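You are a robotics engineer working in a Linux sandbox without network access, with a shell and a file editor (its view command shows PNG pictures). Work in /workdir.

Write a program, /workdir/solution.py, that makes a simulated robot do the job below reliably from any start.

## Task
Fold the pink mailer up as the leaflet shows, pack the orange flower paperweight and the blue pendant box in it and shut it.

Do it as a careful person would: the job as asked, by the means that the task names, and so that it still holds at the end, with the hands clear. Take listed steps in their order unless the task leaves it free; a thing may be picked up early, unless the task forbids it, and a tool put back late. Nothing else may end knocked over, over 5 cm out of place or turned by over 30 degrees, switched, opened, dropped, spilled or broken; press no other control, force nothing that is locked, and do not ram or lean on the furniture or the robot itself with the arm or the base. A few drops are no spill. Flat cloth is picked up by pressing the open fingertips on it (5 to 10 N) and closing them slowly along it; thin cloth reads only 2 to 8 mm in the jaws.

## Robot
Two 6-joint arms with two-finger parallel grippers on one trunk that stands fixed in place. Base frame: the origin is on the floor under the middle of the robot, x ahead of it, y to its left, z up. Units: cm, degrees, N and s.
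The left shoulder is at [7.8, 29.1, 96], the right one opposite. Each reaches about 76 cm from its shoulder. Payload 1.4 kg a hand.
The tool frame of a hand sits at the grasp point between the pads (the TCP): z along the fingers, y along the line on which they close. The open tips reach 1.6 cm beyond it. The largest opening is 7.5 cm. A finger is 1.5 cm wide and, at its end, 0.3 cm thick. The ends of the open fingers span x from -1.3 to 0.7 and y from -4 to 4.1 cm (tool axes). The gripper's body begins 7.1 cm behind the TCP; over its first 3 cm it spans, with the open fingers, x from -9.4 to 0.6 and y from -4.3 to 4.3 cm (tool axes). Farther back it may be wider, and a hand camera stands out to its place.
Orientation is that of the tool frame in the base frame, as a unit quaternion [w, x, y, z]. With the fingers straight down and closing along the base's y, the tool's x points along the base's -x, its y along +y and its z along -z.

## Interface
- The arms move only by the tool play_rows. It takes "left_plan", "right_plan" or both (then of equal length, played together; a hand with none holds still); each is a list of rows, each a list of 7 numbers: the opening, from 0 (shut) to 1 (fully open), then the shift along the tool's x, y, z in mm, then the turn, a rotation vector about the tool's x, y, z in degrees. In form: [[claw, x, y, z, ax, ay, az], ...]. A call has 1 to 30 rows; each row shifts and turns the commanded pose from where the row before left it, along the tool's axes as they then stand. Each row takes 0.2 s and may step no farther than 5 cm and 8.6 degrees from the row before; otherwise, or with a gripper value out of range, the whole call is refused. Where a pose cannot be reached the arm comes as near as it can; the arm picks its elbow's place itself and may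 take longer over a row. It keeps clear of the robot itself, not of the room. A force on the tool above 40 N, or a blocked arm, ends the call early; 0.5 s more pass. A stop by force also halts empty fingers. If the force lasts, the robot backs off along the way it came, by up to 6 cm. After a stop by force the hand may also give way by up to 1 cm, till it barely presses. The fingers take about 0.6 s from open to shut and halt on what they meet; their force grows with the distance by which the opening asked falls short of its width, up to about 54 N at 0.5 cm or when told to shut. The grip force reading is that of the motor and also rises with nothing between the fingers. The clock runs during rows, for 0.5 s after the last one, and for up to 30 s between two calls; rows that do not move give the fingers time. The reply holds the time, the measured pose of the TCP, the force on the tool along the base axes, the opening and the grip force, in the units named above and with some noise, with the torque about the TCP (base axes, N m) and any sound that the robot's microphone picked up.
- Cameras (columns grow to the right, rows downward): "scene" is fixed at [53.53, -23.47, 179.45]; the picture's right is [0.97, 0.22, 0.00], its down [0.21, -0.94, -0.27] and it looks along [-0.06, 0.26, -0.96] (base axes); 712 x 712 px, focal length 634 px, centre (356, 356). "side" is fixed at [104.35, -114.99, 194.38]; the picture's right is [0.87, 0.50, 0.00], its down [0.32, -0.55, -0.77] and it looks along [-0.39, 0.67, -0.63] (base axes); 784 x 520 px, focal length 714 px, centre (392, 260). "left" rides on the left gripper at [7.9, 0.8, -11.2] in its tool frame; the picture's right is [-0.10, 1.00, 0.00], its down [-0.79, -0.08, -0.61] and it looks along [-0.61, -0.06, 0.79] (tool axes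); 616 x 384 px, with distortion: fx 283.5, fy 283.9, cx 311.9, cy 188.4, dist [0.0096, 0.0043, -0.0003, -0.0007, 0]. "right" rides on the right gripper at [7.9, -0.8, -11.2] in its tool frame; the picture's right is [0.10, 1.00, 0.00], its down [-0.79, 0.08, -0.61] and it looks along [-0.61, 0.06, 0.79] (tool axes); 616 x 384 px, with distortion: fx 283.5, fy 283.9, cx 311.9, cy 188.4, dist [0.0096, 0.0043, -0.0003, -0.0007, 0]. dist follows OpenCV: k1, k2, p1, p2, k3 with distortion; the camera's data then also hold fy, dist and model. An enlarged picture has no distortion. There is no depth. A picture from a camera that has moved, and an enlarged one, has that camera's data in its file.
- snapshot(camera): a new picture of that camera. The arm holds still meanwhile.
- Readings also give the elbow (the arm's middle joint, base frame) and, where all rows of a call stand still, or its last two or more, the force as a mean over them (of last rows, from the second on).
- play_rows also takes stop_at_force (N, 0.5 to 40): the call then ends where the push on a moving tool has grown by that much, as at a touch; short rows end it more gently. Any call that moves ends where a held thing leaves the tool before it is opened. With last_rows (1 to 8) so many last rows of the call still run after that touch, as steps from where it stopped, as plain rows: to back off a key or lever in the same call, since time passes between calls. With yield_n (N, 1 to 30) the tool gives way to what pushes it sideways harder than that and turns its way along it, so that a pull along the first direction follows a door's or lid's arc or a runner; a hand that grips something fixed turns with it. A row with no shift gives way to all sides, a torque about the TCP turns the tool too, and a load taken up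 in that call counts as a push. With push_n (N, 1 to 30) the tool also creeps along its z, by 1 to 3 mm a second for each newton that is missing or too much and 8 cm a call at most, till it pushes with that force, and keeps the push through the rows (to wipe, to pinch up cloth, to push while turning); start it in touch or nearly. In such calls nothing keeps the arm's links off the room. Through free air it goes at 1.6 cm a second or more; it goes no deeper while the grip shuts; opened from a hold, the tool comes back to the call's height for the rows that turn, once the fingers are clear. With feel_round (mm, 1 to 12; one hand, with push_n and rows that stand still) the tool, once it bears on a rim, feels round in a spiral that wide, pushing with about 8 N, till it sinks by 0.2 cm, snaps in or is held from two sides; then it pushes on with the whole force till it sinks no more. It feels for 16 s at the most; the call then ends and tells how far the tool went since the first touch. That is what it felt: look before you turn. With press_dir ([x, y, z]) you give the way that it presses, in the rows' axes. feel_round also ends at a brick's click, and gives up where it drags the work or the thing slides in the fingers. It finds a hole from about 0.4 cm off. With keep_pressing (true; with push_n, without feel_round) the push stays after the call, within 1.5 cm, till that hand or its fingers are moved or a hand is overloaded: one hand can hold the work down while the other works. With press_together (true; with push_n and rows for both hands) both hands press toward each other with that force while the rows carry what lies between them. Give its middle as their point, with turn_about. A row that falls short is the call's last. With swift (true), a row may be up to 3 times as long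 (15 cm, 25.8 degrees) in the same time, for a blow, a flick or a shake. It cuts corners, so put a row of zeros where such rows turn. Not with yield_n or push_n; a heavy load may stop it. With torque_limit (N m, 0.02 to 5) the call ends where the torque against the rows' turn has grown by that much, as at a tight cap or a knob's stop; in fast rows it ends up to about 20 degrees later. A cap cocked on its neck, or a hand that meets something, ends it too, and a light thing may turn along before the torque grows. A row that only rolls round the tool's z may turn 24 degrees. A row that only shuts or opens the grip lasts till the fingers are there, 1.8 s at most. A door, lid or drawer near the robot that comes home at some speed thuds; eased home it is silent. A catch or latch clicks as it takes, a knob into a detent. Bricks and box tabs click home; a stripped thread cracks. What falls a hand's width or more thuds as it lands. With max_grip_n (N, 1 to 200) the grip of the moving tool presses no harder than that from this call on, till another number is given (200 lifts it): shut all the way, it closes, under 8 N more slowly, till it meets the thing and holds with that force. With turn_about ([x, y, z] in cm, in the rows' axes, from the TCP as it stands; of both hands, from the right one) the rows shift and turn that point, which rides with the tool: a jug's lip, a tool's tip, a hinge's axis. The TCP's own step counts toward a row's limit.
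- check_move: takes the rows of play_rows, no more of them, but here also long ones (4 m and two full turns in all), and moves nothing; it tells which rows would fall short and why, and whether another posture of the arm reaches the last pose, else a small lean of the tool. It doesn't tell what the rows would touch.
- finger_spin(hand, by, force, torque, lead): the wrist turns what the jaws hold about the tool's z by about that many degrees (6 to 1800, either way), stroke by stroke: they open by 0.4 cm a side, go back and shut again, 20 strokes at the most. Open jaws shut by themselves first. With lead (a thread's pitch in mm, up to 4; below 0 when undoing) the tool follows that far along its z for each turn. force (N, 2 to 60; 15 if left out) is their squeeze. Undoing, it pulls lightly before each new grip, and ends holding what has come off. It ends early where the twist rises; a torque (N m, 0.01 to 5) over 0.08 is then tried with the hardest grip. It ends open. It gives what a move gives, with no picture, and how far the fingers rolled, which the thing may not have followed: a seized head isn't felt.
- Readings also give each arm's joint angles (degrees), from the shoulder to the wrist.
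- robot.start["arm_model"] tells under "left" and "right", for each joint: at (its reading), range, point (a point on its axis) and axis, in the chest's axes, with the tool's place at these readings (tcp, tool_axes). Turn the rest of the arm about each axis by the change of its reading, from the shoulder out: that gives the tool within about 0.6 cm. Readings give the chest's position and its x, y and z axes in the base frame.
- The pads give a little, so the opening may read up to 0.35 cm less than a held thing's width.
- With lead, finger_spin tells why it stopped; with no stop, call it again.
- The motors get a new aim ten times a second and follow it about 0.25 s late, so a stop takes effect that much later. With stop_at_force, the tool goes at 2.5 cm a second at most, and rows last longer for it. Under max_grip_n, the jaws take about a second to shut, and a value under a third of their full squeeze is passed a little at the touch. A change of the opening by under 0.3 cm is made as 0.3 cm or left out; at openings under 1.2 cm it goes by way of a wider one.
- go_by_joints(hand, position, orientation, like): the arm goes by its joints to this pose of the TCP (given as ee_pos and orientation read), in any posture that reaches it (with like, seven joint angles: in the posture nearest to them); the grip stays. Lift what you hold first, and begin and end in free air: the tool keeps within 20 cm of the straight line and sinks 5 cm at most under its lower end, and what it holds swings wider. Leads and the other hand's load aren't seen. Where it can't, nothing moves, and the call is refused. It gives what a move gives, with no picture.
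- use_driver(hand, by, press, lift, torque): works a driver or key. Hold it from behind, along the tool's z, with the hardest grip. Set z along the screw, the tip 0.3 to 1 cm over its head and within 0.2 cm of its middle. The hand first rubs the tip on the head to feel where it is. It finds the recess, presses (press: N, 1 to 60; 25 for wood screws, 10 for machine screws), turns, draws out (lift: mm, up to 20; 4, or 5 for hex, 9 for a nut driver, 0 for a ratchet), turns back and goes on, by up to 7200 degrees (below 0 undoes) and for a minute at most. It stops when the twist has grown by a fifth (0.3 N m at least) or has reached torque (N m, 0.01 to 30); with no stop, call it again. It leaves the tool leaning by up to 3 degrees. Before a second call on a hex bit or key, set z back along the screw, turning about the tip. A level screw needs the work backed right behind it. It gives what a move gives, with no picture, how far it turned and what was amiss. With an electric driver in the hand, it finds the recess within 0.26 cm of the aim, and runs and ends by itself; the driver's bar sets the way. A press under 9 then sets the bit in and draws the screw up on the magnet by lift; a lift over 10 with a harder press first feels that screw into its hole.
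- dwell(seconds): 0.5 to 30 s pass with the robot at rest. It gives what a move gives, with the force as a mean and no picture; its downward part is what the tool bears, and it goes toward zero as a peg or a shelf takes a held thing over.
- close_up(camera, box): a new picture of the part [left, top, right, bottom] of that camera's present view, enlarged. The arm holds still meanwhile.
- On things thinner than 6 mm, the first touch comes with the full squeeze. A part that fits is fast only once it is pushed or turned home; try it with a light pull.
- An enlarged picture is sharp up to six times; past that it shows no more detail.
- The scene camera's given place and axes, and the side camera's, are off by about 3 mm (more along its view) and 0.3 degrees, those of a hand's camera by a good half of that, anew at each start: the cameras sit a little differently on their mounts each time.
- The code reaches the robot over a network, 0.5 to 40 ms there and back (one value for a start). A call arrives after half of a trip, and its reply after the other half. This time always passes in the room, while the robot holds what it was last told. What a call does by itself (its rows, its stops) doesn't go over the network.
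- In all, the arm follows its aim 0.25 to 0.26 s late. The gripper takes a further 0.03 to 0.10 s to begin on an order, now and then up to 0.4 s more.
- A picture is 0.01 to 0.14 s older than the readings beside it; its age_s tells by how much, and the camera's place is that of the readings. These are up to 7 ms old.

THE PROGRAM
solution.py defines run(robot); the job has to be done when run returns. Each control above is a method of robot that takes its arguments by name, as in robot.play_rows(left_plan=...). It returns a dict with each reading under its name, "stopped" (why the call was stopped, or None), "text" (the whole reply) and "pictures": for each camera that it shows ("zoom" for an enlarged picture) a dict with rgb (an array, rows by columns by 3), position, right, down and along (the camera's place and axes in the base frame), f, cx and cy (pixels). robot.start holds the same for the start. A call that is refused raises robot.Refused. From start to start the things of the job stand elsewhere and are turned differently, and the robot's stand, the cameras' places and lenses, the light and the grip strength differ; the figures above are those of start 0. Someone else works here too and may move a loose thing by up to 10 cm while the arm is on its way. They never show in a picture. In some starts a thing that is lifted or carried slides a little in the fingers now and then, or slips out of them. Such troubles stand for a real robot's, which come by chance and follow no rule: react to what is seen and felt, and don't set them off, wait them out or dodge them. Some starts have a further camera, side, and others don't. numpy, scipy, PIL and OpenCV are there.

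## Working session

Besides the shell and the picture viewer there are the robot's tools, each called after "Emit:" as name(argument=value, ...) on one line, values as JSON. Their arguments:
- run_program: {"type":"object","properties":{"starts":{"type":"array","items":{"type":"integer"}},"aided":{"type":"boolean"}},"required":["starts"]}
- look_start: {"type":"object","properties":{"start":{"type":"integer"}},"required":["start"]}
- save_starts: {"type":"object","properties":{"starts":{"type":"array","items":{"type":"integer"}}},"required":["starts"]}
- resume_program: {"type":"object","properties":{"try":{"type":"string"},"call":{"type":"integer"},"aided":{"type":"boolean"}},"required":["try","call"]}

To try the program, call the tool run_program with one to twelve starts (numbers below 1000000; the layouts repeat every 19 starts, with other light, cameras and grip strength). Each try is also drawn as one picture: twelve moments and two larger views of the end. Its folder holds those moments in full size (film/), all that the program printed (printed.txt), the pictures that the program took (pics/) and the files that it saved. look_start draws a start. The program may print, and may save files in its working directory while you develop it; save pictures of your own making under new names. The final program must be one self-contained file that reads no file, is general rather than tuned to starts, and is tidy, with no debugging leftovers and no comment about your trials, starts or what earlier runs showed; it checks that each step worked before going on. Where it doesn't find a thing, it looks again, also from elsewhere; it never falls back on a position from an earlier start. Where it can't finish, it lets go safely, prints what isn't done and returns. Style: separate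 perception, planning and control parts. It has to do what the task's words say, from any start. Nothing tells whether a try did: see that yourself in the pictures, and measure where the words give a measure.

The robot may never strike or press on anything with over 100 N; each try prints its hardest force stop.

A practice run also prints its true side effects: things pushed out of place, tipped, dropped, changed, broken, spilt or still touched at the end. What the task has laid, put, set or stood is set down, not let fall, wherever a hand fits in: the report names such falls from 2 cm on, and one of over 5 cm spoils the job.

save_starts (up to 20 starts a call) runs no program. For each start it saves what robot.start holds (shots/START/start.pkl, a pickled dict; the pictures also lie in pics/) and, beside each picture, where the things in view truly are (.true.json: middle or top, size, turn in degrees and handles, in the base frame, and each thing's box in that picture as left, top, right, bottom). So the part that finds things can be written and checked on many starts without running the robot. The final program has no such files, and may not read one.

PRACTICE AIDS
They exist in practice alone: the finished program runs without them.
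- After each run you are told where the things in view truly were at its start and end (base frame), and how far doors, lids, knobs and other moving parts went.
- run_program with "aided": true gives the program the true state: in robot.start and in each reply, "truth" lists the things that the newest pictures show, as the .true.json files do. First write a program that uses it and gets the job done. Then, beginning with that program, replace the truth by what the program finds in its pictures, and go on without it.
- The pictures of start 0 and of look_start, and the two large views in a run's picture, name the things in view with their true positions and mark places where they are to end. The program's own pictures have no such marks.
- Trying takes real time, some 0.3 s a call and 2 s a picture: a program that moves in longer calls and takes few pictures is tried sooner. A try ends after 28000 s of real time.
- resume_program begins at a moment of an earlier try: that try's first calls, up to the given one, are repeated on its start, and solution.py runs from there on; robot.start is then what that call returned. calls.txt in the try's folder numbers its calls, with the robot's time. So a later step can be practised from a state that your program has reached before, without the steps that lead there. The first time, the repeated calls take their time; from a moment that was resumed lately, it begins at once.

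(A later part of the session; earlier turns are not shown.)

Emit:
run_program(starts=[100,101,102,103,104,105,106,107,108,109,110,111], aided=true)

```text
start 100: the program ran to its end; ended at 2009 s after 977 calls; force stops 3, the hardest at 44 N; side effects: none; picture: runs/106_start100/film.png
truly, at the start (base frame, cm): pink mailer middle [34.5, 20.2, 74.2], turned -128.0 degrees; orange flower paperweight middle [35.7, -9.7, 76.2], turned -130.0 degrees; pink mailer inside top [34.8, 19.9, 74.3], turned -128.0 degrees; blue pendant box middle [43.7, -16.5, 76.1], turned -125.0 degrees; pink mailer left front ear middle [35.0, 33.4, 74.2], turned to -0.0 degrees (shut 90.0, open 0.0); pink mailer front wall middle [28.3, 24.9, 74.2], turned to -0.0 degrees (shut 90.0, open 0.0); pink mailer left outer wall middle [41.5, 29.3, 74.2], turned to 0.0 degrees (shut 90.0, open 0.0); pink mailer left wall top middle [43.3, 31.7, 74.2], turned to 0.0 degrees (shut 90.0, open 0.0); pink mailer left inner wall middle [45.1, 34.0, 74.2], turned to 0.0 degrees (shut 90.0, open 0.0); pink mailer left back ear middle [47.1, 24.0, 74.1], turned to 0.0 degrees (shut 90.0, open 0.0); pink mailer back wall middle [40.7, 15.4, 74.2], turned to 0.0 degrees (shut 90.0, open 0.0); pink mailer right front ear middle [21.9, 16.4, 74.2], turned to -0.0 degrees (shut 90.0, open 0.0); pink mailer right outer wall middle [27.5, 11.1, 74.2], turned to -0.0 degrees (shut 90.0, open 0.0); pink mailer right back ear middle [34.0, 7.0, 74.2], turned to -0.0 degrees (shut 90.0, open 0.0); pink mailer left lid wing middle [52.7, 18.3, 74.2], turned to 0.1 degrees (shut 90.0, open 0.0); pink mailer lid middle [46.7, 10.8, 74.1], turned to -0.0 degrees (shut 90.0, open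 0.0)
truly, at the end (base frame, cm): pink mailer middle [35.1, 14.1, 74.2], turned -98.0 degrees; orange flower paperweight middle [36.1, 11.7, 75.4], turned -70.0 degrees; pink mailer inside top [35.5, 14.0, 74.3], turned -98.0 degrees; blue pendant box middle [37.0, 18.3, 75.3], turned -98.0 degrees; pink mailer left lid wing middle [38.4, 21.5, 84.0], turned to 86.8 degrees (shut 90.0, open 0.0); pink mailer tuck flap middle [36.0, 14.0, 88.8], turned to 90.5 degrees (shut 90.0, open 0.0); pink mailer left wall top middle [36.3, 22.5, 79.5], turned to 81.7 degrees (shut 90.0, open 0.0); pink mailer lid middle [39.2, 13.5, 84.4], turned to 10.6 degrees (shut 90.0, open 0.0); pink mailer left front ear middle [33.4, 22.9, 76.7], turned to 89.4 degrees (shut 90.0, open 0.0); pink mailer left outer wall middle [36.3, 22.9, 76.8], turned to 89.5 degrees (shut 90.0, open 0.0); pink mailer left inner wall middle [36.2, 22.2, 77.0], turned to 97.5 degrees (shut 90.0, open 0.0); pink mailer left back ear middle [39.2, 22.1, 76.6], turned to 89.4 degrees (shut 90.0, open 0.0); pink mailer front wall middle [30.0, 14.8, 76.8], turned to 90.0 degrees (shut 90.0, open 0.0); pink mailer right lid wing middle [36.2, 5.6, 84.1], turned to 73.6 degrees (shut 90.0, open 0.0); pink mailer back wall middle [40.1, 13.4, 76.8], turned to 90.6 degrees (shut 90.0, open 0.0); purple gift board middle [40.3, -13.6, 74.5], turned -130.0 degrees
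truly, parts that move: pink mailer left front ear turns from 90 (shut) to 0 (open) degrees: -0 at the start, -64.1 to 153 on the way, 89.4 at the end; pink mailer front wall turns from 90 (shut) to 0 (open) degrees: -0 at the start, -0 to 156.4 on the way, 90 at the end; pink mailer left outer wall turns from 90 (shut) to 0 (open) degrees: 0 at the start, -0.1 to 90.5 on the way, 89.5 at the end; pink mailer left wall top turns from 90 (shut) to 0 (open) degrees: 0 at the start, -0.1 to 91.9 on the way, 81.7 at the end; pink mailer left inner wall turns from 90 (shut) to 0 (open) degrees: 0 at the start, -0.1 to 110.7 on the way, 97.5 at the end; pink mailer left back ear turns from 90 (shut) to 0 (open) degrees: 0 at the start, 0 to 152.4 on the way, 89.4 at the end; pink mailer back wall turns from 90 (shut) to 0 (open) degrees: 0 at the start, 0 to 91.4 on the way, 90.6 at the end; pink mailer right front ear turns from 90 (shut) to 0 (open) degrees: -0 at the start, -59.7 to 172 on the way, 89.5 at the end
=82 LIW=98 LLW=87 | err [ 0.22  0.09 -0.49] RFE=7 RWT=-15 RIW=16
MARK 968  stage 8 t 0 real 3257
STEP tip the lid call 968
   find_place [ 44  12 -80] cpu 0.5
  move to [ 44  12 -80]
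   plan_move (array([ 39.66,  13.1 , -89.24]), 'left', np.float64(142.4), [array([ 3.  , -5.14,  3.3 ])]) cpu 3.0
   find_place [ 44  12 -80] cpu 0.6
  move to [ 44  12 -80]
   plan_move (array([ 39.66,  13.1 , -89.24]), 'left', np.float64(142.4), [array([ 3.  , -5.14,  3.3 ])]) cpu 3.0
Trying to tip the lid: the arms can't get at it
LOOK [ 35.31  14.2  -98.49] FW=90 BW=91 L=10 TF=93 RFE=96 RBE=88 ROW=91 RWT=80 RIW=100 RLW=74 LFE=88 LBE=92 LOW=90 LWT=80 LIW=100 LLW=87 cpu 5.4
TRUE [ 35.1  14.1 -98. ] FW=90 BW=91 L=11 TF=90 RFE=90 RBE=89 ROW=90 RWT=95 RIW=84 RLW=74 LFE=89 LBE=89 LOW=90 LWT=82 LIW=98 LLW=87 | err [ 0.21  0.1  -0.49] RFE=7 RWT=-15 RIW=16
MARK 971  stage 8 t 0 real 3278
STEP tip the lid call 971
   find_place [ 44  12 -80] cpu 0.5
  move to [ 44  12 -80]
   plan_move (array([ 38.21,  13.47, -92.33]), 'left', np.float64(128.8), [array([ 3.  , -5.14,  3.3 ])]) cpu 2.8
   find_place [ 44  12 -80] cpu 0.5
  move to [ 44  12 -80]
   plan_move (array([ 38.21,  13.47, -92.33]), 'left', np.float64(128.8), [array([ 3.  , -5.14,  3.3 ])]) cpu 2.8
Trying to tip the lid: the arms can't get at it
LOOK [ 35.32  14.2  -98.5 ] FW=90 BW=91 L=10 TF=93 RFE=96 RBE=88 ROW=91 RWT=80 RIW=100 RLW=74 LFE=88 LBE=92 LOW=90 LWT=80 LIW=100 LLW=87 cpu 5.8
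TRUE [ 35.1  14.1 -98. ] FW=90 BW=91 L=11 TF=90 RFE=90 RBE=89 ROW=90 RWT=95 RIW=84 RLW=74 LFE=89 LBE=89 LOW=90 LWT=82 LIW=98 LLW=87 | err [ 0.22  0.1  -0.5 ] RFE=7 RWT=-15 RIW=16
MARK 974  stage 8 t 0 real 3299
STEP tip the lid call 974
   find_place [ 44  12 -80] cpu 0.5
  move to [ 44  12 -80]
   plan_move (array([ 39.66,  13.1 , -89.25]), 'left', np.float64(128.9), [array([ 3.  , -5.14,  3.3 ])]) cpu 2.9
   find_place [ 44  12 -80] cpu 0.5
  move to [ 44  12 -80]
   plan_move (array([ 39.66,  13.1 , -89.25]), 'left', np.float64(128.9), [array([ 3.  , -5.14,  3.3 ])]) cpu 2.8
Trying to tip the lid: the arms can't get at it
LOOK [ 35.31  14.2  -98.5 ] FW=90 BW=91 L=10 TF=93 RFE=96 RBE=88 ROW=91 RWT=80 RIW=100 RLW=74 LFE=88 LBE=92 LOW=91 LWT=80 LIW=100 LLW=87 cpu 5.5
TRUE [ 35.1  14.1 -98. ] FW=90 BW=91 L=11 TF=90 RFE=90 RBE=89 ROW=90 RWT=95 RIW=84 RLW=74 LFE=89 LBE=89 LOW=90 LWT=82 LIW=98 LLW=87 | err [ 0.21  0.1  -0.5 ] RFE=7 RWT=-15 RIW=16
MARK 977  stage 8 t 0 real 3320
STUCK failed to tip the lid

start 101: the program ran to its end; ended at 1462 s after 847 calls; force stops 0; side effects: none; picture: runs/106_start101/film.png
truly, at the start (base frame, cm): pink mailer middle [38.7, 16.0, 74.1], turned -102.0 degrees; orange flower paperweight middle [47.7, -12.2, 76.2], turned 88.0 degrees; pink mailer inside top [39.1, 15.9, 74.3], turned -102.0 degrees; blue pendant box middle [37.2, -11.9, 76.1], turned 93.0 degrees; pink mailer front wall middle [31.1, 17.6, 74.1], turned to 0.0 degrees (shut 90.0, open 0.0); pink mailer right front ear middle [28.9, 7.1, 74.1], turned to -0.0 degrees (shut 90.0, open 0.0); pink mailer right outer wall middle [36.2, 4.7, 74.1], turned to -0.0 degrees (shut 90.0, open 0.0); pink mailer right wall top middle [35.6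, 1.8, 74.1], turned to -0.0 degrees (shut 90.0, open 0.0); pink mailer left front ear middle [33.6, 28.1, 74.1], turned to -0.0 degrees (shut 90.0, open 0.0); pink mailer right inner wall middle [35.0, -1.0, 74.1], turned to -0.0 degrees (shut 90.0, open 0.0); pink mailer back wall middle [46.4, 14.3, 74.1], turned to -0.0 degrees (shut 90.0, open 0.0); pink mailer right back ear middle [43.9, 3.8, 74.1], turned to 0.0 degrees (shut 90.0, open 0.0); pink mailer left outer wall middle [41.2, 27.2, 74.1], turned to -0.0 degrees (shut 90.0, open 0.0); pink mailer left wall top middle [41.9, 30.1, 74.1], turned to -0.0 degrees (shut 90.0, open 0.0); pink mailer left back ear middle [48.5, 24.8, 74.1], turned to 0.0 degrees (shut 90.0, open 0.0); pink mailer left inner wall middle [42.5, 32.9, 74.1], turned to -0.0 degrees (shut 90.0, open 0.0)
truly, at the end (base frame, cm): pink mailer middle [42.0, 16.4, 74.1], turned -70.0 degrees; orange flower paperweight middle [47.7, -12.2, 76.2], turned 88.0 degrees; pink mailer inside top [42.4, 16.6, 74.3], turned -70.0 degrees; blue pendant box middle [37.2, -11.9, 76.1], turned 93.0 degrees; pink mailer left front ear middle [36.2, 24.0, 76.6], turned to 72.8 degrees (shut 90.0, open 0.0); pink mailer left inner wall middle [36.2, 32.6, 75.1], turned to 21.2 degrees (shut 90.0, open 0.0); pink mailer left lid wing middle [50.1, 29.6, 81.9], turned to -1.1 degrees (shut 90.0, open 0.0); pink mailer left wall top middle [37.1, 30.0, 74.2], turned to -0.1 degrees (shut 90.0, open 0.0); pink mailer left back ear middle [43.9, 26.3, 77.5], turned to 85.5 degrees (shut 90.0, open 0.0); pink mailer left outer wall middle [38.1, 27.2, 74.2], turned to 0.5 degrees (shut 90.0, open 0.0); pink mailer front wall middle [37.3, 14.7, 76.8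], turned to 91.8 degrees (shut 90.0, open 0.0); pink mailer tuck flap middle [57.9, 22.2, 87.3], turned to -0.0 degrees (shut 90.0, open 0.0); pink mailer lid middle [53.3, 20.5, 81.8], turned to -0.2 degrees (shut 90.0, open 0.0); pink mailer back wall middle [48.5, 18.8, 76.1], turned to 48.4 degrees (shut 90.0, open 0.0); purple gift board middle [41.7, -12.0, 74.5], turned 88.0 degrees; pink mailer right front ear middle [42.3, 7.4, 76.6], turned to 89.0 degrees (shut 90.0, open 0.0)
truly, parts that move: pink mailer front wall turns from 90 (shut) to 0 (open) degrees: 0 at the start, 0 to 154.8 on the way, 91.8 at the end; pink mailer right front ear turns from 90 (shut) to 0 (open) degrees: -0 at the start, -59.1 to 149.8 on the way, 89 at the end; pink mailer right outer wall turns from 90 (shut) to 0 (open) degrees: -0 at the start, -0.1 to 90.6 on the way, 53.1 at the end; pink mailer right wall top turns from 90 (shut) to 0 (open) degrees: -0 at the start, -9.1 to 93.3 on the way, 23.4 at the end; pink mailer left front ear turns from 90 (shut) to 0 (open) degrees: -0 at the start, -52.9 to 151.1 on the way, 72.8 at the end; pink mailer right inner wall turns from 90 (shut) to 0 (open) degrees: -0 at the start, -0.1 to 122.9 on the way, 72.9 at the end; pink mailer back wall turns from 90 (shut) to 0 (open) degrees: -0 at the start, -0.4 to 92.8 on the way, 48.4 at the end; pink mailer right back ear turns from 90 (shut) to 0 (open) degrees: 0 at the start, 0 to 148.3 on the way, 88.2 at the end
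TEXT 677 ['left hand out of reach, approached as far as the arm can: row 2 (row 2: the arm would meet the other arm; short by 0.7 cm and 0.0 degrees)']
LOOK [ 40.57  23.04 -83.05] FW=93 BW=48 RFE=68 RBE=89 ROW=49 RWT=42 RIW=58 RLW=-1 LFE=74 LBE=92 LWT=1 LIW=22 LLW=1 cpu 9.4
TRUE [ 39.7  22.9 -83. ] FW=93 BW=49 RFE=89 RBE=88 ROW=52 RWT=23 RIW=73 RLW=-2 LFE=73 LBE=91 LIW=21 | err [ 0.87  0.14 -0.05] RFE=-21 RWT=18 RIW=-15
MARK 684  stage 5 t 0 real 1947
STEP roll in the right side call 684
   find_place [ 45  20 -82] cpu 0.8
  move to [ 45  20 -82]
   plan_move (array([ 45.,  20., -82.]), 'left', np.float64(0.1), [array([-3.  , -4.99,  3.3 ])]) cpu 0.8
LOOK [ 45.2   20.06 -82.03] FW=92 BW=47 RFE=68 RBE=88 ROW=49 RWT=41 RIW=58 RLW=-2 LFE=74 LBE=92 LIW=21 cpu 3.0
TRUE [ 44.4  19.9 -82. ] FW=92 BW=48 RFE=89 RBE=88 ROW=52 RWT=23 RIW=73 RLW=-2 LFE=73 LBE=91 LIW=21 | err [ 0.8   0.16 -0.03] RFE=-21 RWT=18 RIW=-15
MARK 697  stage 5 t 0 real 1974
  plan right 20
LOOK [ 44.48  15.01 -72.35] FW=92 BW=48 TF=1 RFE=89 RBE=88 ROW=40 RWT=32 RIW=49 RLW=-1 LFE=74 LBE=91 LIW=22 cpu 13.8
TRUE [ 43.7  14.9 -72. ] FW=92 BW=48 RFE=89 RBE=88 ROW=52 RWT=23 RIW=73 RLW=-1 LFE=73 LBE=90 LIW=21 | err [ 0.78  0.11 -0.35] ROW=-11 RWT=9 RIW=-24
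MARK 764  stage 5 t 0 real 2215
STEP roll in the right side call 764
   find_place [ 43  20 -82] cpu 1.0
  move to [ 43  20 -82]
   plan_move (array([ 43.,  20., -82.]), 'left', np.float64(0.1), [array([-3.  , -5.03,  3.3 ])]) cpu 0.9
LOOK [ 42.88  19.9  -81.93] FW=92 BW=47 TF=1 RFE=89 RBE=89 ROW=40 RWT=32 RIW=50 RLW=-1 LFE=74 LBE=91 LIW=21 cpu 2.1
TRUE [ 42.   19.8 -82. ] FW=92 BW=47 RFE=89 RBE=88 ROW=42 RWT=16 RIW=64 RLW=-1 LFE=73 LBE=90 LIW=21 | err [0.88 0.1  0.07] RWT=16 RIW=-14
MARK 776  stage 5 t 0 real 2244
  plan right 26
TEXT 799 ['stopped in row 2 (right hand): the held thing left the tool; the commanded pose is now the measured one']
TEXT 802 ['stopped in row 2 (right hand): the held thing left the tool; the commanded pose is now the measured one']
TEXT 804 ['stopped in row 1 (right hand): the held thing left the tool; the commanded pose is now the measured one']
LOOK [ 42.86  16.54 -70.31] FW=92 BW=49 RFE=89 RBE=88 ROW=40 RWT=21 RIW=57 RLW=48 LFE=74 LBE=86 LIW=22 LLW=-2 cpu 12.5
TRUE [ 42.   16.4 -70. ] FW=92 BW=48 RFE=89 RBE=88 ROW=53 RWT=23 RIW=73 RLW=47 LFE=73 LBE=86 LIW=21 LLW=-1 | err [ 0.86  0.14 -0.31] ROW=-13 RIW=-16
MARK 847  stage 5 t 0 real 2503
STUCK failed to roll in the right side

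start 102: the program ran to its end; ended at 1654 s after 809 calls; force stops 0; side effects: none; picture: runs/106_start102/film.png
truly, at the start (base frame, cm): pink mailer middle [48.6, 22.3, 74.2], turned -105.0 degrees; orange flower paperweight middle [45.6, -13.9, 76.2], turned -130.0 degrees; pink mailer inside top [49.0, 22.2, 74.3], turned -105.0 degrees; blue pendant box middle [53.6, -20.7, 76.1], turned -125.0 degrees; pink mailer front wall middle [41.1, 24.3, 74.2], turned to 0.0 degrees (shut 90.0, open 0.0); pink mailer right front ear middle [38.5, 13.9, 74.2], turned to -0.0 degrees (shut 90.0, open 0.0); pink mailer right outer wall middle [45.7, 11.2, 74.2], turned to -0.0 degrees (shut 90.0, open 0.0); pink mailer left front ear middle [44.0, 34.6, 74.1], turned to 0.0 degrees (shut 90.0, open 0.0); pink mailer right wall top middle [44.9, 8.3, 74.2], turned to -0.0 degrees (shut 90.0, open 0.0); pink mailer right inner wall middle [44.2, 5.5, 74.2], turned to -0.0 degrees (shut 90.0, open 0.0); pink mailer left outer wall middle [51.6, 33.4, 74.2], turned to 0.0 degrees (shut 90.0, open 0.0); pink mailer back wall middle [56.2, 20.3, 74.2], turned to 0.0 degrees (shut 90.0, open 0.0); pink mailer right back ear middle [53.3, 10.0, 74.2], turned to -0.0 degrees (shut 90.0, open 0.0); pink mailer left wall top middle [52.3, 36.3, 74.2], turned to 0.0 degrees (shut 90.0, open 0.0); pink mailer left inner wall middle [53.1, 39.1, 74.2], turned to 0.0 degrees (shut 90.0, open 0.0); pink mailer left back ear middle [58.8, 30.7, 74.2], turned to 0.0 degrees (shut 90.0, open 0.0)
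truly, at the end (base frame, cm): pink mailer middle [37.9, 28.7, 74.1], turned -74.0 degrees; orange flower paperweight middle [38.9, 25.6, 75.4], turned -61.0 degrees; pink mailer inside top [38.3, 28.8, 74.3], turned -74.0 degrees; blue pendant box middle [37.3, 31.2, 75.3], turned -75.0 degrees; pink mailer tuck flap middle [40.6, 29.5, 90.6], turned to 56.0 degrees (shut 90.0, open 0.0); pink mailer left lid wing middle [38.7, 36.9, 84.5], turned to 91.7 degrees (shut 90.0, open 0.0); pink mailer lid middle [42.6, 30.1, 84.4], turned to 1.0 degrees (shut 90.0, open 0.0); pink mailer right lid wing middle [42.9, 22.2, 84.5], turned to 90.0 degrees (shut 90.0, open 0.0); pink mailer left wall top middle [35.5, 36.9, 79.5], turned to 78.5 degrees (shut 90.0, open 0.0); pink mailer left front ear middle [32.7, 36.1, 76.6], turned to 89.5 degrees (shut 90.0, open 0.0); pink mailer front wall middle [32.9, 27.3, 76.8], turned to 90.4 degrees (shut 90.0, open 0.0); pink mailer left inner wall middle [35.6, 36.5, 77.0], turned to 100.6 degrees (shut 90.0, open 0.0); pink mailer left outer wall middle [35.4, 37.2, 76.8], turned to 89.6 degrees (shut 90.0, open 0.0); pink mailer right wall top middle [40.2, 20.5, 79.5], turned to 83.1 degrees (shut 90.0, open 0.0); pink mailer left back ear middle [38.3, 37.7, 76.6], turned to 89.5 degrees (shut 90.0, open 0.0); pink mailer back wall middle [42.8, 30.1, 76.8], turned to 90.5 degrees (shut 90.0, open 0.0)
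truly, parts that move: pink mailer front wall turns from 90 (shut) to 0 (open) degrees: 0 at the start, 0 to 159.9 on the way, 90.4 at the end; pink mailer right front ear turns from 90 (shut) to 0 (open) degrees: -0 at the start, -75.1 to 156.9 on the way, 89.4 at the end; pink mailer right outer wall turns from 90 (shut) to 0 (open) degrees: -0 at the start, -0.1 to 90.6 on the way, 89.5 at the end; pink mailer left front ear turns from 90 (shut) to 0 (open) degrees: 0 at the start, -75.1 to 152.5 on the way, 89.5 at the end; pink mailer right wall top turns from 90 (shut) to 0 (open) degrees: -0 at the start, -0.1 to 96.1 on the way, 83.1 at the end; pink mailer right inner wall turns from 90 (shut) to 0 (open) degrees: -0 at the start, -0 to 102.4 on the way, 96.1 at the end; pink mailer left outer wall turns from 90 (shut) to 0 (open) degrees: 0 at the start, -0.1 to 90.5 on the way, 89.6 at the end; pink mailer back wall turns from 90 (shut) to 0 (open) degrees: 0 at the start, -0.1 to 90.6 on the way, 90.5 at the end
-3 RIW=4 LFE=-6
MARK 797  stage 8 t 0 real 2419
   find_place [ 38.74  27.76 -72.36] cpu 32.3
  move to [ 38.74  27.76 -72.36]
  plan left 68
Trying to fold in the tuck flap: no free way for the right arm
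LOOK [ 37.8   28.99 -74.12] FW=91 BW=92 TF=57 RFE=92 RBE=88 ROW=90 RWT=80 RIW=100 RLW=91 LFE=84 LBE=88 LOW=90 LWT=80 LIW=100 LLW=93 cpu 3.7
TRUE [ 37.9  28.7 -74. ] FW=90 BW=90 L=1 TF=56 RFE=89 RBE=89 ROW=90 RWT=83 RIW=96 RLW=90 LFE=90 LBE=90 LOW=90 LWT=78 LIW=101 LLW=92 | err [-0.1   0.29 -0.12] RWT=-3 RIW=4 LFE=-6
MARK 800  stage 8 t 0 real 2484
STEP fold in the tuck flap call 800
   find_place [ 38.74  27.76 -72.36] cpu 37.5
  move to [ 38.74  27.76 -72.36]
   find_place [ 38.74  27.76 -72.36] cpu 35.1
  move to [ 38.74  27.76 -72.36]
  plan left 68
Trying to fold in the tuck flap: no free way for the right arm
LOOK [ 37.8   28.99 -74.12] FW=91 BW=92 TF=57 RFE=92 RBE=88 ROW=91 RWT=80 RIW=100 RLW=91 LFE=84 LBE=88 LOW=90 LWT=80 LIW=100 LLW=93 cpu 3.3
TRUE [ 37.9  28.7 -74. ] FW=90 BW=90 L=1 TF=56 RFE=89 RBE=89 ROW=90 RWT=83 RIW=96 RLW=90 LFE=90 LBE=90 LOW=90 LWT=78 LIW=101 LLW=92 | err [-0.1   0.29 -0.12] RWT=-3 RIW=4 LFE=-6
MARK 803  stage 8 t 0 real 2627
STEP fold in the tuck flap call 803
   find_place [ 38.74  27.76 -72.36] cpu 36.3
  move to [ 38.74  27.76 -72.36]
   find_place [ 38.74  27.76 -72.36] cpu 37.5
  move to [ 38.74  27.76 -72.36]
  plan left 68
Trying to fold in the tuck flap: no free way for the right arm
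LOOK [ 37.8   28.99 -74.12] FW=91 BW=92 TF=57 RFE=92 RBE=88 ROW=90 RWT=80 RIW=100 RLW=91 LFE=84 LBE=88 LOW=90 LWT=80 LIW=100 LLW=93 cpu 3.4
TRUE [ 37.9  28.7 -74. ] FW=90 BW=90 L=1 TF=56 RFE=89 RBE=89 ROW=90 RWT=83 RIW=96 RLW=90 LFE=90 LBE=90 LOW=90 LWT=78 LIW=101 LLW=92 | err [-0.1   0.29 -0.12] RWT=-3 RIW=4 LFE=-6
MARK 806  stage 8 t 0 real 2780
STEP fold in the tuck flap call 806
   find_place [ 38.74  27.76 -72.36] cpu 35.7
  move to [ 38.74  27.76 -72.36]
   find_place [ 38.74  27.76 -72.36] cpu 36.4
  move to [ 38.74  27.76 -72.36]
  plan left 68
Trying to fold in the tuck flap: no free way for the right arm
LOOK [ 37.8   28.99 -74.12] FW=91 BW=92 TF=57 RFE=92 RBE=88 ROW=90 RWT=80 RIW=100 RLW=91 LFE=84 LBE=88 LOW=90 LWT=80 LIW=100 LLW=93 cpu 3.6
TRUE [ 37.9  28.7 -74. ] FW=90 BW=90 L=1 TF=56 RFE=89 RBE=89 ROW=90 RWT=83 RIW=96 RLW=90 LFE=90 LBE=90 LOW=90 LWT=78 LIW=101 LLW=92 | err [-0.1   0.29 -0.12] RWT=-3 RIW=4 LFE=-6
MARK 809  stage 8 t 0 real 2888
STUCK failed to fold in the tuck flap

start 103: the program ran to its end; ended at 1606 s after 835 calls; force stops 2, the hardest at 46 N; side effects: none; picture: runs/106_start103/film.png
truly, at the start (base frame, cm): pink mailer middle [32.8, 13.3, 74.1], turned -72.0 degrees; orange flower paperweight middle [60.9, -16.5, 76.2], turned 2.0 degrees; pink mailer inside top [33.2, 13.5, 74.3], turned -72.0 degrees; blue pendant box middle [60.5, -6.0, 76.1], turned 7.0 degrees; pink mailer right inner wall middle [38.1, -3.2, 74.1], turned to -0.0 degrees (shut 90.0, open 0.0); pink mailer right front ear middle [28.8, 0.8, 74.1], turned to -0.0 degrees (shut 90.0, open 0.0); pink mailer right wall top middle [37.2, -0.5, 74.1], turned to -0.0 degrees (shut 90.0, open 0.0); pink mailer front wall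 middle [25.4, 11.0, 74.1], turned to 0.0 degrees (shut 90.0, open 0.0); pink mailer right outer wall middle [36.3, 2.4, 74.1], turned to -0.0 degrees (shut 90.0, open 0.0); pink mailer left outer wall middle [29.4, 24.3, 74.1], turned to -0.0 degrees (shut 90.0, open 0.0); pink mailer back wall middle [40.3, 15.7, 74.1], turned to -0.0 degrees (shut 90.0, open 0.0); pink mailer left front ear middle [22.3, 21.3, 74.1], turned to -0.0 degrees (shut 90.0, open 0.0); pink mailer left wall top middle [28.5, 27.1, 74.1], turned to -0.0 degrees (shut 90.0, open 0.0); pink mailer left back ear middle [36.9, 25.9, 74.1], turned to 0.0 degrees (shut 90.0, open 0.0); pink mailer left inner wall middle [27.6, 29.9, 74.1], turned to -0.0 degrees (shut 90.0, open 0.0); pink mailer right back ear middle [43.4, 5.4, 74.1], turned to 0.0 degrees (shut 90.0, open 0.0)
truly, at the end (base frame, cm): pink mailer middle [43.0, 13.8, 74.1], turned -84.0 degrees; orange flower paperweight middle [43.4, 10.1, 75.4], turned -2.0 degrees; pink mailer inside top [43.4, 13.8, 74.3], turned -84.0 degrees; blue pendant box middle [42.6, 17.2, 75.3], turned -87.0 degrees; pink mailer left wall top middle [42.1, 22.3, 79.5], turned to 82.3 degrees (shut 90.0, open 0.0); pink mailer left front ear middle [39.2, 21.9, 76.7], turned to 89.4 degrees (shut 90.0, open 0.0); pink mailer left outer wall middle [42.1, 22.6, 76.8], turned to 89.5 degrees (shut 90.0, open 0.0); pink mailer left lid wing middle [42.3, 21.4, 77.3], turned to 90.9 degrees (shut 90.0, open 0.0); pink mailer left inner wall middle [42.2, 21.9, 77.0], turned to 96.8 degrees (shut 90.0, open 0.0); pink mailer left back ear middle [45.0, 22.6, 76.6], turned to 89.5 degrees (shut 90.0, open 0.0); pink mailer lid middle [43.1, 13.8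, 79.3], turned to 91.0 degrees (shut 90.0, open 0.0); pink mailer front wall middle [37.9, 13.2, 76.8], turned to 89.3 degrees (shut 90.0, open 0.0); pink mailer tuck flap middle [38.2, 13.3, 76.8], turned to 88.5 degrees (shut 90.0, open 0.0); pink mailer back wall middle [48.1, 14.3, 76.8], turned to 91.2 degrees (shut 90.0, open 0.0); pink mailer right wall top middle [43.9, 5.3, 79.5], turned to 79.5 degrees (shut 90.0, open 0.0); pink mailer right lid wing middle [43.9, 6.2, 77.3], turned to 91.0 degrees (shut 90.0, open 0.0)
truly, parts that move: pink mailer right inner wall turns from 90 (shut) to 0 (open) degrees: -0 at the start, -0.4 to 111.3 on the way, 99.5 at the end; pink mailer right front ear turns from 90 (shut) to 0 (open) degrees: -0 at the start, -75.7 to 150.2 on the way, 89.4 at the end; pink mailer right wall top turns from 90 (shut) to 0 (open) degrees: -0 at the start, -0 to 91.1 on the way, 79.5 at the end; pink mailer front wall turns from 90 (shut) to 0 (open) degrees: 0 at the start, 0 to 160 on the way, 89.3 at the end; pink mailer right outer wall turns from 90 (shut) to 0 (open) degrees: -0 at the start, -0.1 to 90.6 on the way, 89.6 at the end; pink mailer left outer wall turns from 90 (shut) to 0 (open) degrees: -0 at the start, -0.1 to 90.6 on the way, 89.5 at the end; pink mailer back wall turns from 90 (shut) to 0 (open) degrees: -0 at the start, -0.1 to 91.5 on the way, 91.2 at the end; pink mailer left front ear turns from 90 (shut) to 0 (open) degrees: -0 at the start, -75.7 to 156.1 on the way, 89.4 at the end
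0 RWT=79 RIW=100 RLW=63 LFE=89 LBE=89 LOW=90 LWT=82 LIW=97 LLW=91 | err [0.26 0.32 0.23] RFE=6 LIW=3
MARK 721  stage 7 t 0 real 2127
STEP fold in the right lid wing call 721
  plan right 18
   in_place [-0.    0.01  0.09] 0.94 158
LOOK [ 42.1   14.18 -82.73] FW=91 BW=91 L=-1 TF=-1 RFE=92 RBE=91 ROW=90 RWT=80 RIW=100 RLW=92 LFE=92 LBE=88 LOW=90 LWT=80 LIW=100 LLW=91 cpu 4.7
TRUE [ 41.9  13.9 -83. ] FW=91 BW=90 TF=-1 RFE=90 RBE=90 ROW=90 RWT=79 RIW=100 RLW=91 LFE=89 LBE=89 LOW=90 LWT=82 LIW=97 LLW=91 | err [0.2  0.28 0.27] LIW=3
MARK 746  stage 7 t 0 real 2232
STAGE tuck the lid in
STEP bend the tuck flap call 746
  plan right 26
   in_place [0.   0.   0.13] 0.94 183
LOOK [ 42.4   14.44 -84.3 ] FW=91 BW=91 L=-2 TF=44 RFE=88 RBE=91 ROW=90 RWT=80 RIW=100 RLW=92 LFE=96 LBE=88 LOW=90 LWT=80 LIW=100 LLW=91 cpu 4.8
TRUE [ 42.2  14.1 -85. ] FW=91 BW=90 L=-1 TF=44 RFE=90 RBE=90 ROW=90 RWT=79 RIW=100 RLW=91 LFE=89 LBE=89 LOW=90 LWT=82 LIW=97 LLW=91 | err [0.2  0.34 0.7 ] LFE=7 LIW=3
MARK 769  stage 8 t 0 real 2342
STEP fold in the tuck flap call 769
  plan left 19
   in_place [-0.01 -0.02  0.13] 0.95 205
LOOK [ 42.42  14.57 -84.4 ] FW=91 BW=91 TF=79 RFE=96 RBE=91 ROW=90 RWT=80 RIW=100 RLW=92 LFE=96 LBE=88 LOW=90 LWT=80 LIW=100 LLW=91 cpu 3.7
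TRUE [ 42.2  14.3 -85. ] FW=91 BW=90 TF=77 RFE=90 RBE=89 ROW=90 RWT=80 RIW=100 RLW=91 LFE=89 LBE=89 LOW=90 LWT=82 LIW=97 LLW=91 | err [0.22 0.27 0.6 ] RFE=7 LFE=7 LIW=3
MARK 791  stage 8 t 0 real 2424
STEP tip the lid call 791
  plan left 7
   in_place [ 0.01 -0.    0.16] 0.94 246
TEXT 803 ['stopped in row 1 (left hand): the held thing left the tool; the commanded pose is now the measured one']
LOOK [ 42.56  13.99 -83.07] FW=91 BW=91 L=32 TF=84 RFE=96 RBE=91 ROW=90 RWT=80 RIW=100 RLW=92 LFE=96 LBE=88 LOW=90 LWT=80 LIW=100 LLW=91 cpu 10.9
TRUE [ 42.3  13.7 -83. ] FW=91 BW=91 L=33 TF=82 RFE=90 RBE=89 ROW=90 RWT=80 RIW=100 RLW=91 LFE=89 LBE=90 LOW=90 LWT=82 LIW=97 LLW=91 | err [ 0.26  0.29 -0.07] RFE=7 LFE=7 LIW=3
MARK 810  stage 8 t 0 real 2498
STEP shut the lid call 810
  plan left 0
   in_place [-0.01  0.03 -0.01] 0.91 62
LOOK [ 43.24  14.1  -83.57] FW=90 BW=91 L=92 TF=83 RFE=96 RBE=91 ROW=90 RWT=80 RIW=100 RLW=72 LFE=96 LBE=88 LOW=90 LWT=80 LIW=100 LLW=67 cpu 14.1
TRUE [ 43.   13.8 -84. ] FW=89 BW=91 L=91 TF=88 RFE=89 RBE=89 ROW=90 RWT=80 RIW=100 RLW=91 LFE=89 LBE=90 LOW=90 LWT=82 LIW=97 LLW=91 | err [0.24 0.3  0.43] TF=-5 RFE=7 RLW=-19 LFE=7 LIW=3 LLW=-24
MARK 835  stage 8 t 0 real 2583

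start 104: the program ran to its end; ended at 1440 s after 743 calls; force stops 0; side effects: none; picture: runs/106_start104/film.png
truly, at the start (base frame, cm): pink mailer middle [41.9, 21.3, 74.1], turned -86.0 degrees; orange flower paperweight middle [52.8, -17.4, 76.2], turned -56.0 degrees; pink mailer inside top [42.3, 21.4, 74.3], turned -86.0 degrees; blue pendant box middle [61.5, -11.6, 76.1], turned -51.0 degrees; pink mailer left inner wall middle [40.6, 38.7, 74.1], turned to -0.0 degrees (shut 90.0, open 0.0); pink mailer left front ear middle [33.4, 31.5, 74.1], turned to -0.0 degrees (shut 90.0, open 0.0); pink mailer left wall top middle [40.8, 35.8, 74.1], turned to -0.0 degrees (shut 90.0, open 0.0); pink mailer left outer wall middle [41.0, 32.8, 74.1], turned to -0.0 degrees (shut 90.0, open 0.0); pink mailer left back ear middle [48.7, 32.6, 74.1], turned to 0.0 degrees (shut 90.0, open 0.0); pink mailer front wall middle [34.1, 20.8, 74.1], turned to 0.0 degrees (shut 90.0, open 0.0); pink mailer left lid wing middle [56.6, 32.1, 74.1], turned to 0.0 degrees (shut 90.0, open 0.0); pink mailer back wall middle [49.6, 21.9, 74.1], turned to -0.0 degrees (shut 90.0, open 0.0)
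truly, at the end (base frame, cm): pink mailer middle [43.8, 12.8, 74.1], turned -83.0 degrees; orange flower paperweight middle [45.1, 9.7, 75.4], turned 2.0 degrees; pink mailer inside top [44.2, 12.9, 74.3], turned -83.0 degrees; blue pendant box middle [43.7, 15.9, 75.3], turned -83.0 degrees; pink mailer left wall top middle [42.8, 21.3, 79.5], turned to 80.5 degrees (shut 90.0, open 0.0); pink mailer left front ear middle [39.9, 20.9, 76.7], turned to 89.4 degrees (shut 90.0, open 0.0); pink mailer left lid wing middle [42.9, 20.5, 77.4], turned to 90.2 degrees (shut 90.0, open 0.0); pink mailer left outer wall middle [42.7, 21.6, 76.8], turned to 89.5 degrees (shut 90.0, open 0.0); pink mailer left inner wall middle [42.8, 20.9, 77.0], turned to 98.6 degrees (shut 90.0, open 0.0); pink mailer left back ear middle [45.6, 21.6, 76.6], turned to 89.5 degrees (shut 90.0, open 0.0); pink mailer lid middle [43.8, 12.8, 79.3], turned to 90.5 degrees (shut 90.0, open 0.0); pink mailer tuck flap middle [38.9, 12.3, 76.9], turned to 89.1 degrees (shut 90.0, open 0.0); pink mailer front wall middle [38.7, 12.2, 76.8], turned to 89.3 degrees (shut 90.0, open 0.0); pink mailer back wall middle [48.9, 13.4, 76.8], turned to 91.2 degrees (shut 90.0, open 0.0); pink mailer right wall top middle [44.8, 4.4, 79.5], turned to 82.3 degrees (shut 90.0, open 0.0); pink mailer right lid wing middle [44.7, 5.2, 77.4], turned to 88.8 degrees (shut 90.0, open 0.0)
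truly, parts that move: pink mailer left inner wall turns from 90 (shut) to 0 (open) degrees: -0 at the start, -0.1 to 104.3 on the way, 98.6 at the end; pink mailer left front ear turns from 90 (shut) to 0 (open) degrees: -0 at the start, -74.6 to 160.3 on the way, 89.4 at the end; pink mailer left wall top turns from 90 (shut) to 0 (open) degrees: -0 at the start, -0 to 92 on the way, 80.5 at the end; pink mailer left outer wall turns from 90 (shut) to 0 (open) degrees: -0 at the start, -0.1 to 90.6 on the way, 89.5 at the end; pink mailer left back ear turns from 90 (shut) to 0 (open) degrees: 0 at the start, 0 to 149.6 on the way, 89.5 at the end; pink mailer front wall turns from 90 (shut) to 0 (open) degrees: 0 at the start, 0 to 159.7 on the way, 89.3 at the end; pink mailer left lid wing turns from 90 (shut) to 0 (open) degrees: 0 at the start, 0 to 151.8 on the way, 90.2 at the end; pink mailer back wall turns from 90 (shut) to 0 (open) degrees: -0 at the start, -0.1 to 91.5 on the way, 91.2 at the end
E [ 43.2  13.7 -82. ] FW=90 BW=90 L=-1 RFE=89 RBE=89 ROW=90 RWT=82 RIW=97 RLW=63 LFE=89 LBE=89 LOW=90 LWT=80 LIW=99 LLW=90 | err [-0.41  0.02 -0.47] 
MARK 626  stage 7 t 0 real 1862
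STEP fold in the right lid wing call 626
  plan right 16
   in_place [-0.    0.   -0.07] 0.94 93
LOOK [ 42.67  13.67 -82.24] FW=91 BW=91 L=-2 RFE=92 RBE=88 ROW=90 RWT=80 RIW=100 RLW=93 LFE=92 LBE=90 LOW=90 LWT=80 LIW=100 LLW=91 cpu 3.1
TRUE [ 43.1  13.7 -82. ] FW=91 BW=90 RFE=89 RBE=89 ROW=90 RWT=82 RIW=97 RLW=92 LFE=90 LBE=89 LOW=90 LWT=80 LIW=99 LLW=90 | err [-0.43 -0.03 -0.24] 
MARK 651  stage 7 t 0 real 1955
STAGE tuck the lid in
STEP bend the tuck flap call 651
  plan right 24
   in_place [ 0.    0.01 -0.09] 0.95 149
LOOK [ 42.78  13.7  -83.29] FW=91 BW=90 L=-3 TF=47 RFE=92 RBE=88 ROW=90 RWT=80 RIW=100 RLW=92 LFE=92 LBE=90 LOW=90 LWT=80 LIW=100 LLW=91 cpu 4.1
TRUE [ 43.2  13.7 -83. ] FW=91 BW=89 L=-1 TF=46 RFE=89 RBE=89 ROW=90 RWT=82 RIW=97 RLW=92 LFE=89 LBE=89 LOW=90 LWT=80 LIW=99 LLW=90 | err [-0.42 -0.   -0.29] 
MARK 674  stage 8 t 0 real 2044
STEP fold in the tuck flap call 674
  plan left 15
   in_place [-0.   -0.   -0.03] 0.97 213
LOOK [ 42.84  13.61 -82.66] FW=91 BW=91 L=-2 TF=79 RFE=92 RBE=88 ROW=90 RWT=80 RIW=100 RLW=87 LFE=92 LBE=90 LOW=90 LWT=80 LIW=100 LLW=91 cpu 3.7
TRUE [ 43.3  13.6 -83. ] FW=90 BW=90 L=-1 TF=78 RFE=89 RBE=89 ROW=90 RWT=82 RIW=97 RLW=86 LFE=90 LBE=89 LOW=90 LWT=80 LIW=99 LLW=90 | err [-0.46  0.01  0.34] RIW=3
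MARK 699  stage 8 t 0 real 2134
STEP tip the lid call 699
  plan left 8
   in_place [-0.   -0.   -0.04] 0.90 112
TEXT 709 ['stopped in row 2 (left hand): the held thing left the tool; the commanded pose is now the measured one']
LOOK [ 42.67  12.79 -83.74] FW=91 BW=92 L=29 TF=80 RFE=92 RBE=88 ROW=90 RWT=80 RIW=100 RLW=89 LFE=92 LBE=90 LOW=90 LWT=80 LIW=100 LLW=91 cpu 13.0
TRUE [ 43.1  12.8 -84. ] FW=91 BW=91 L=30 TF=78 RFE=89 RBE=89 ROW=90 RWT=82 RIW=97 RLW=88 LFE=90 LBE=90 LOW=90 LWT=80 LIW=99 LLW=90 | err [-0.43 -0.01  0.26] RIW=3
MARK 718  stage 8 t 0 real 2224
STEP shut the lid call 718
  plan left 0
   in_place [0.01 0.01 0.05] 0.89 47
LOOK [ 43.33  12.87 -83.35] FW=90 BW=92 L=92 TF=84 RFE=80 RBE=88 ROW=90 RWT=80 RIW=100 RLW=88 LFE=92 LBE=90 LOW=90 LWT=80 LIW=100 LLW=68 cpu 14.9
TRUE [ 43.8  12.8 -83. ] FW=89 BW=91 L=90 TF=89 RFE=89 RBE=89 ROW=90 RWT=82 RIW=97 RLW=89 LFE=89 LBE=90 LOW=90 LWT=80 LIW=99 LLW=90 | err [-0.47  0.07 -0.35] TF=-5 RFE=-9 RIW=3 LLW=-23
MARK 743  stage 8 t 0 real 2332

start 105: the program ran to its end; ended at 1763 s after 887 calls; force stops 0; side effects: none; picture: runs/106_start105/film.png
truly, at the start (base frame, cm): pink mailer middle [26.6, -7.8, 74.1], turned -60.0 degrees; orange flower paperweight middle [35.4, -51.9, 76.2], turned 17.0 degrees; pink mailer inside top [26.9, -7.6, 74.3], turned -60.0 degrees; blue pendant box middle [32.4, -41.9, 76.1], turned 22.0 degrees; pink mailer back wall middle [33.3, -3.8, 74.1], turned to -0.0 degrees (shut 90.0, open 0.0); pink mailer left back ear middle [27.7, 5.3, 74.1], turned to 0.0 degrees (shut 90.0, open 0.0); pink mailer left outer wall middle [20.8, 2.1, 74.1], turned to -0.0 degrees (shut 90.0, open 0.0); purple gift board middle [33.7, -46.2, 74.5], turned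 17.0 degrees; pink mailer left wall top middle [19.2, 4.7, 74.1], turned to -0.0 degrees (shut 90.0, open 0.0); pink mailer lid middle [39.9, 0.0, 74.1], turned to -0.0 degrees (shut 90.0, open 0.0); pink mailer left lid wing middle [35.1, 8.4, 74.1], turned to 0.0 degrees (shut 90.0, open 0.0); pink mailer front wall middle [19.9, -11.7, 74.1], turned to 0.0 degrees (shut 90.0, open 0.0); pink mailer left front ear middle [14.5, -2.4, 74.1], turned to -0.0 degrees (shut 90.0, open 0.0); pink mailer left inner wall middle [17.8, 7.2, 74.1], turned to -0.0 degrees (shut 90.0, open 0.0); pink mailer right back ear middle [38.6, -13.1, 74.1], turned to 0.0 degrees (shut 90.0, open 0.0); pink mailer right outer wall middle [32.4, -17.7, 74.1], turned to -0.0 degrees (shut 90.0, open 0.0)
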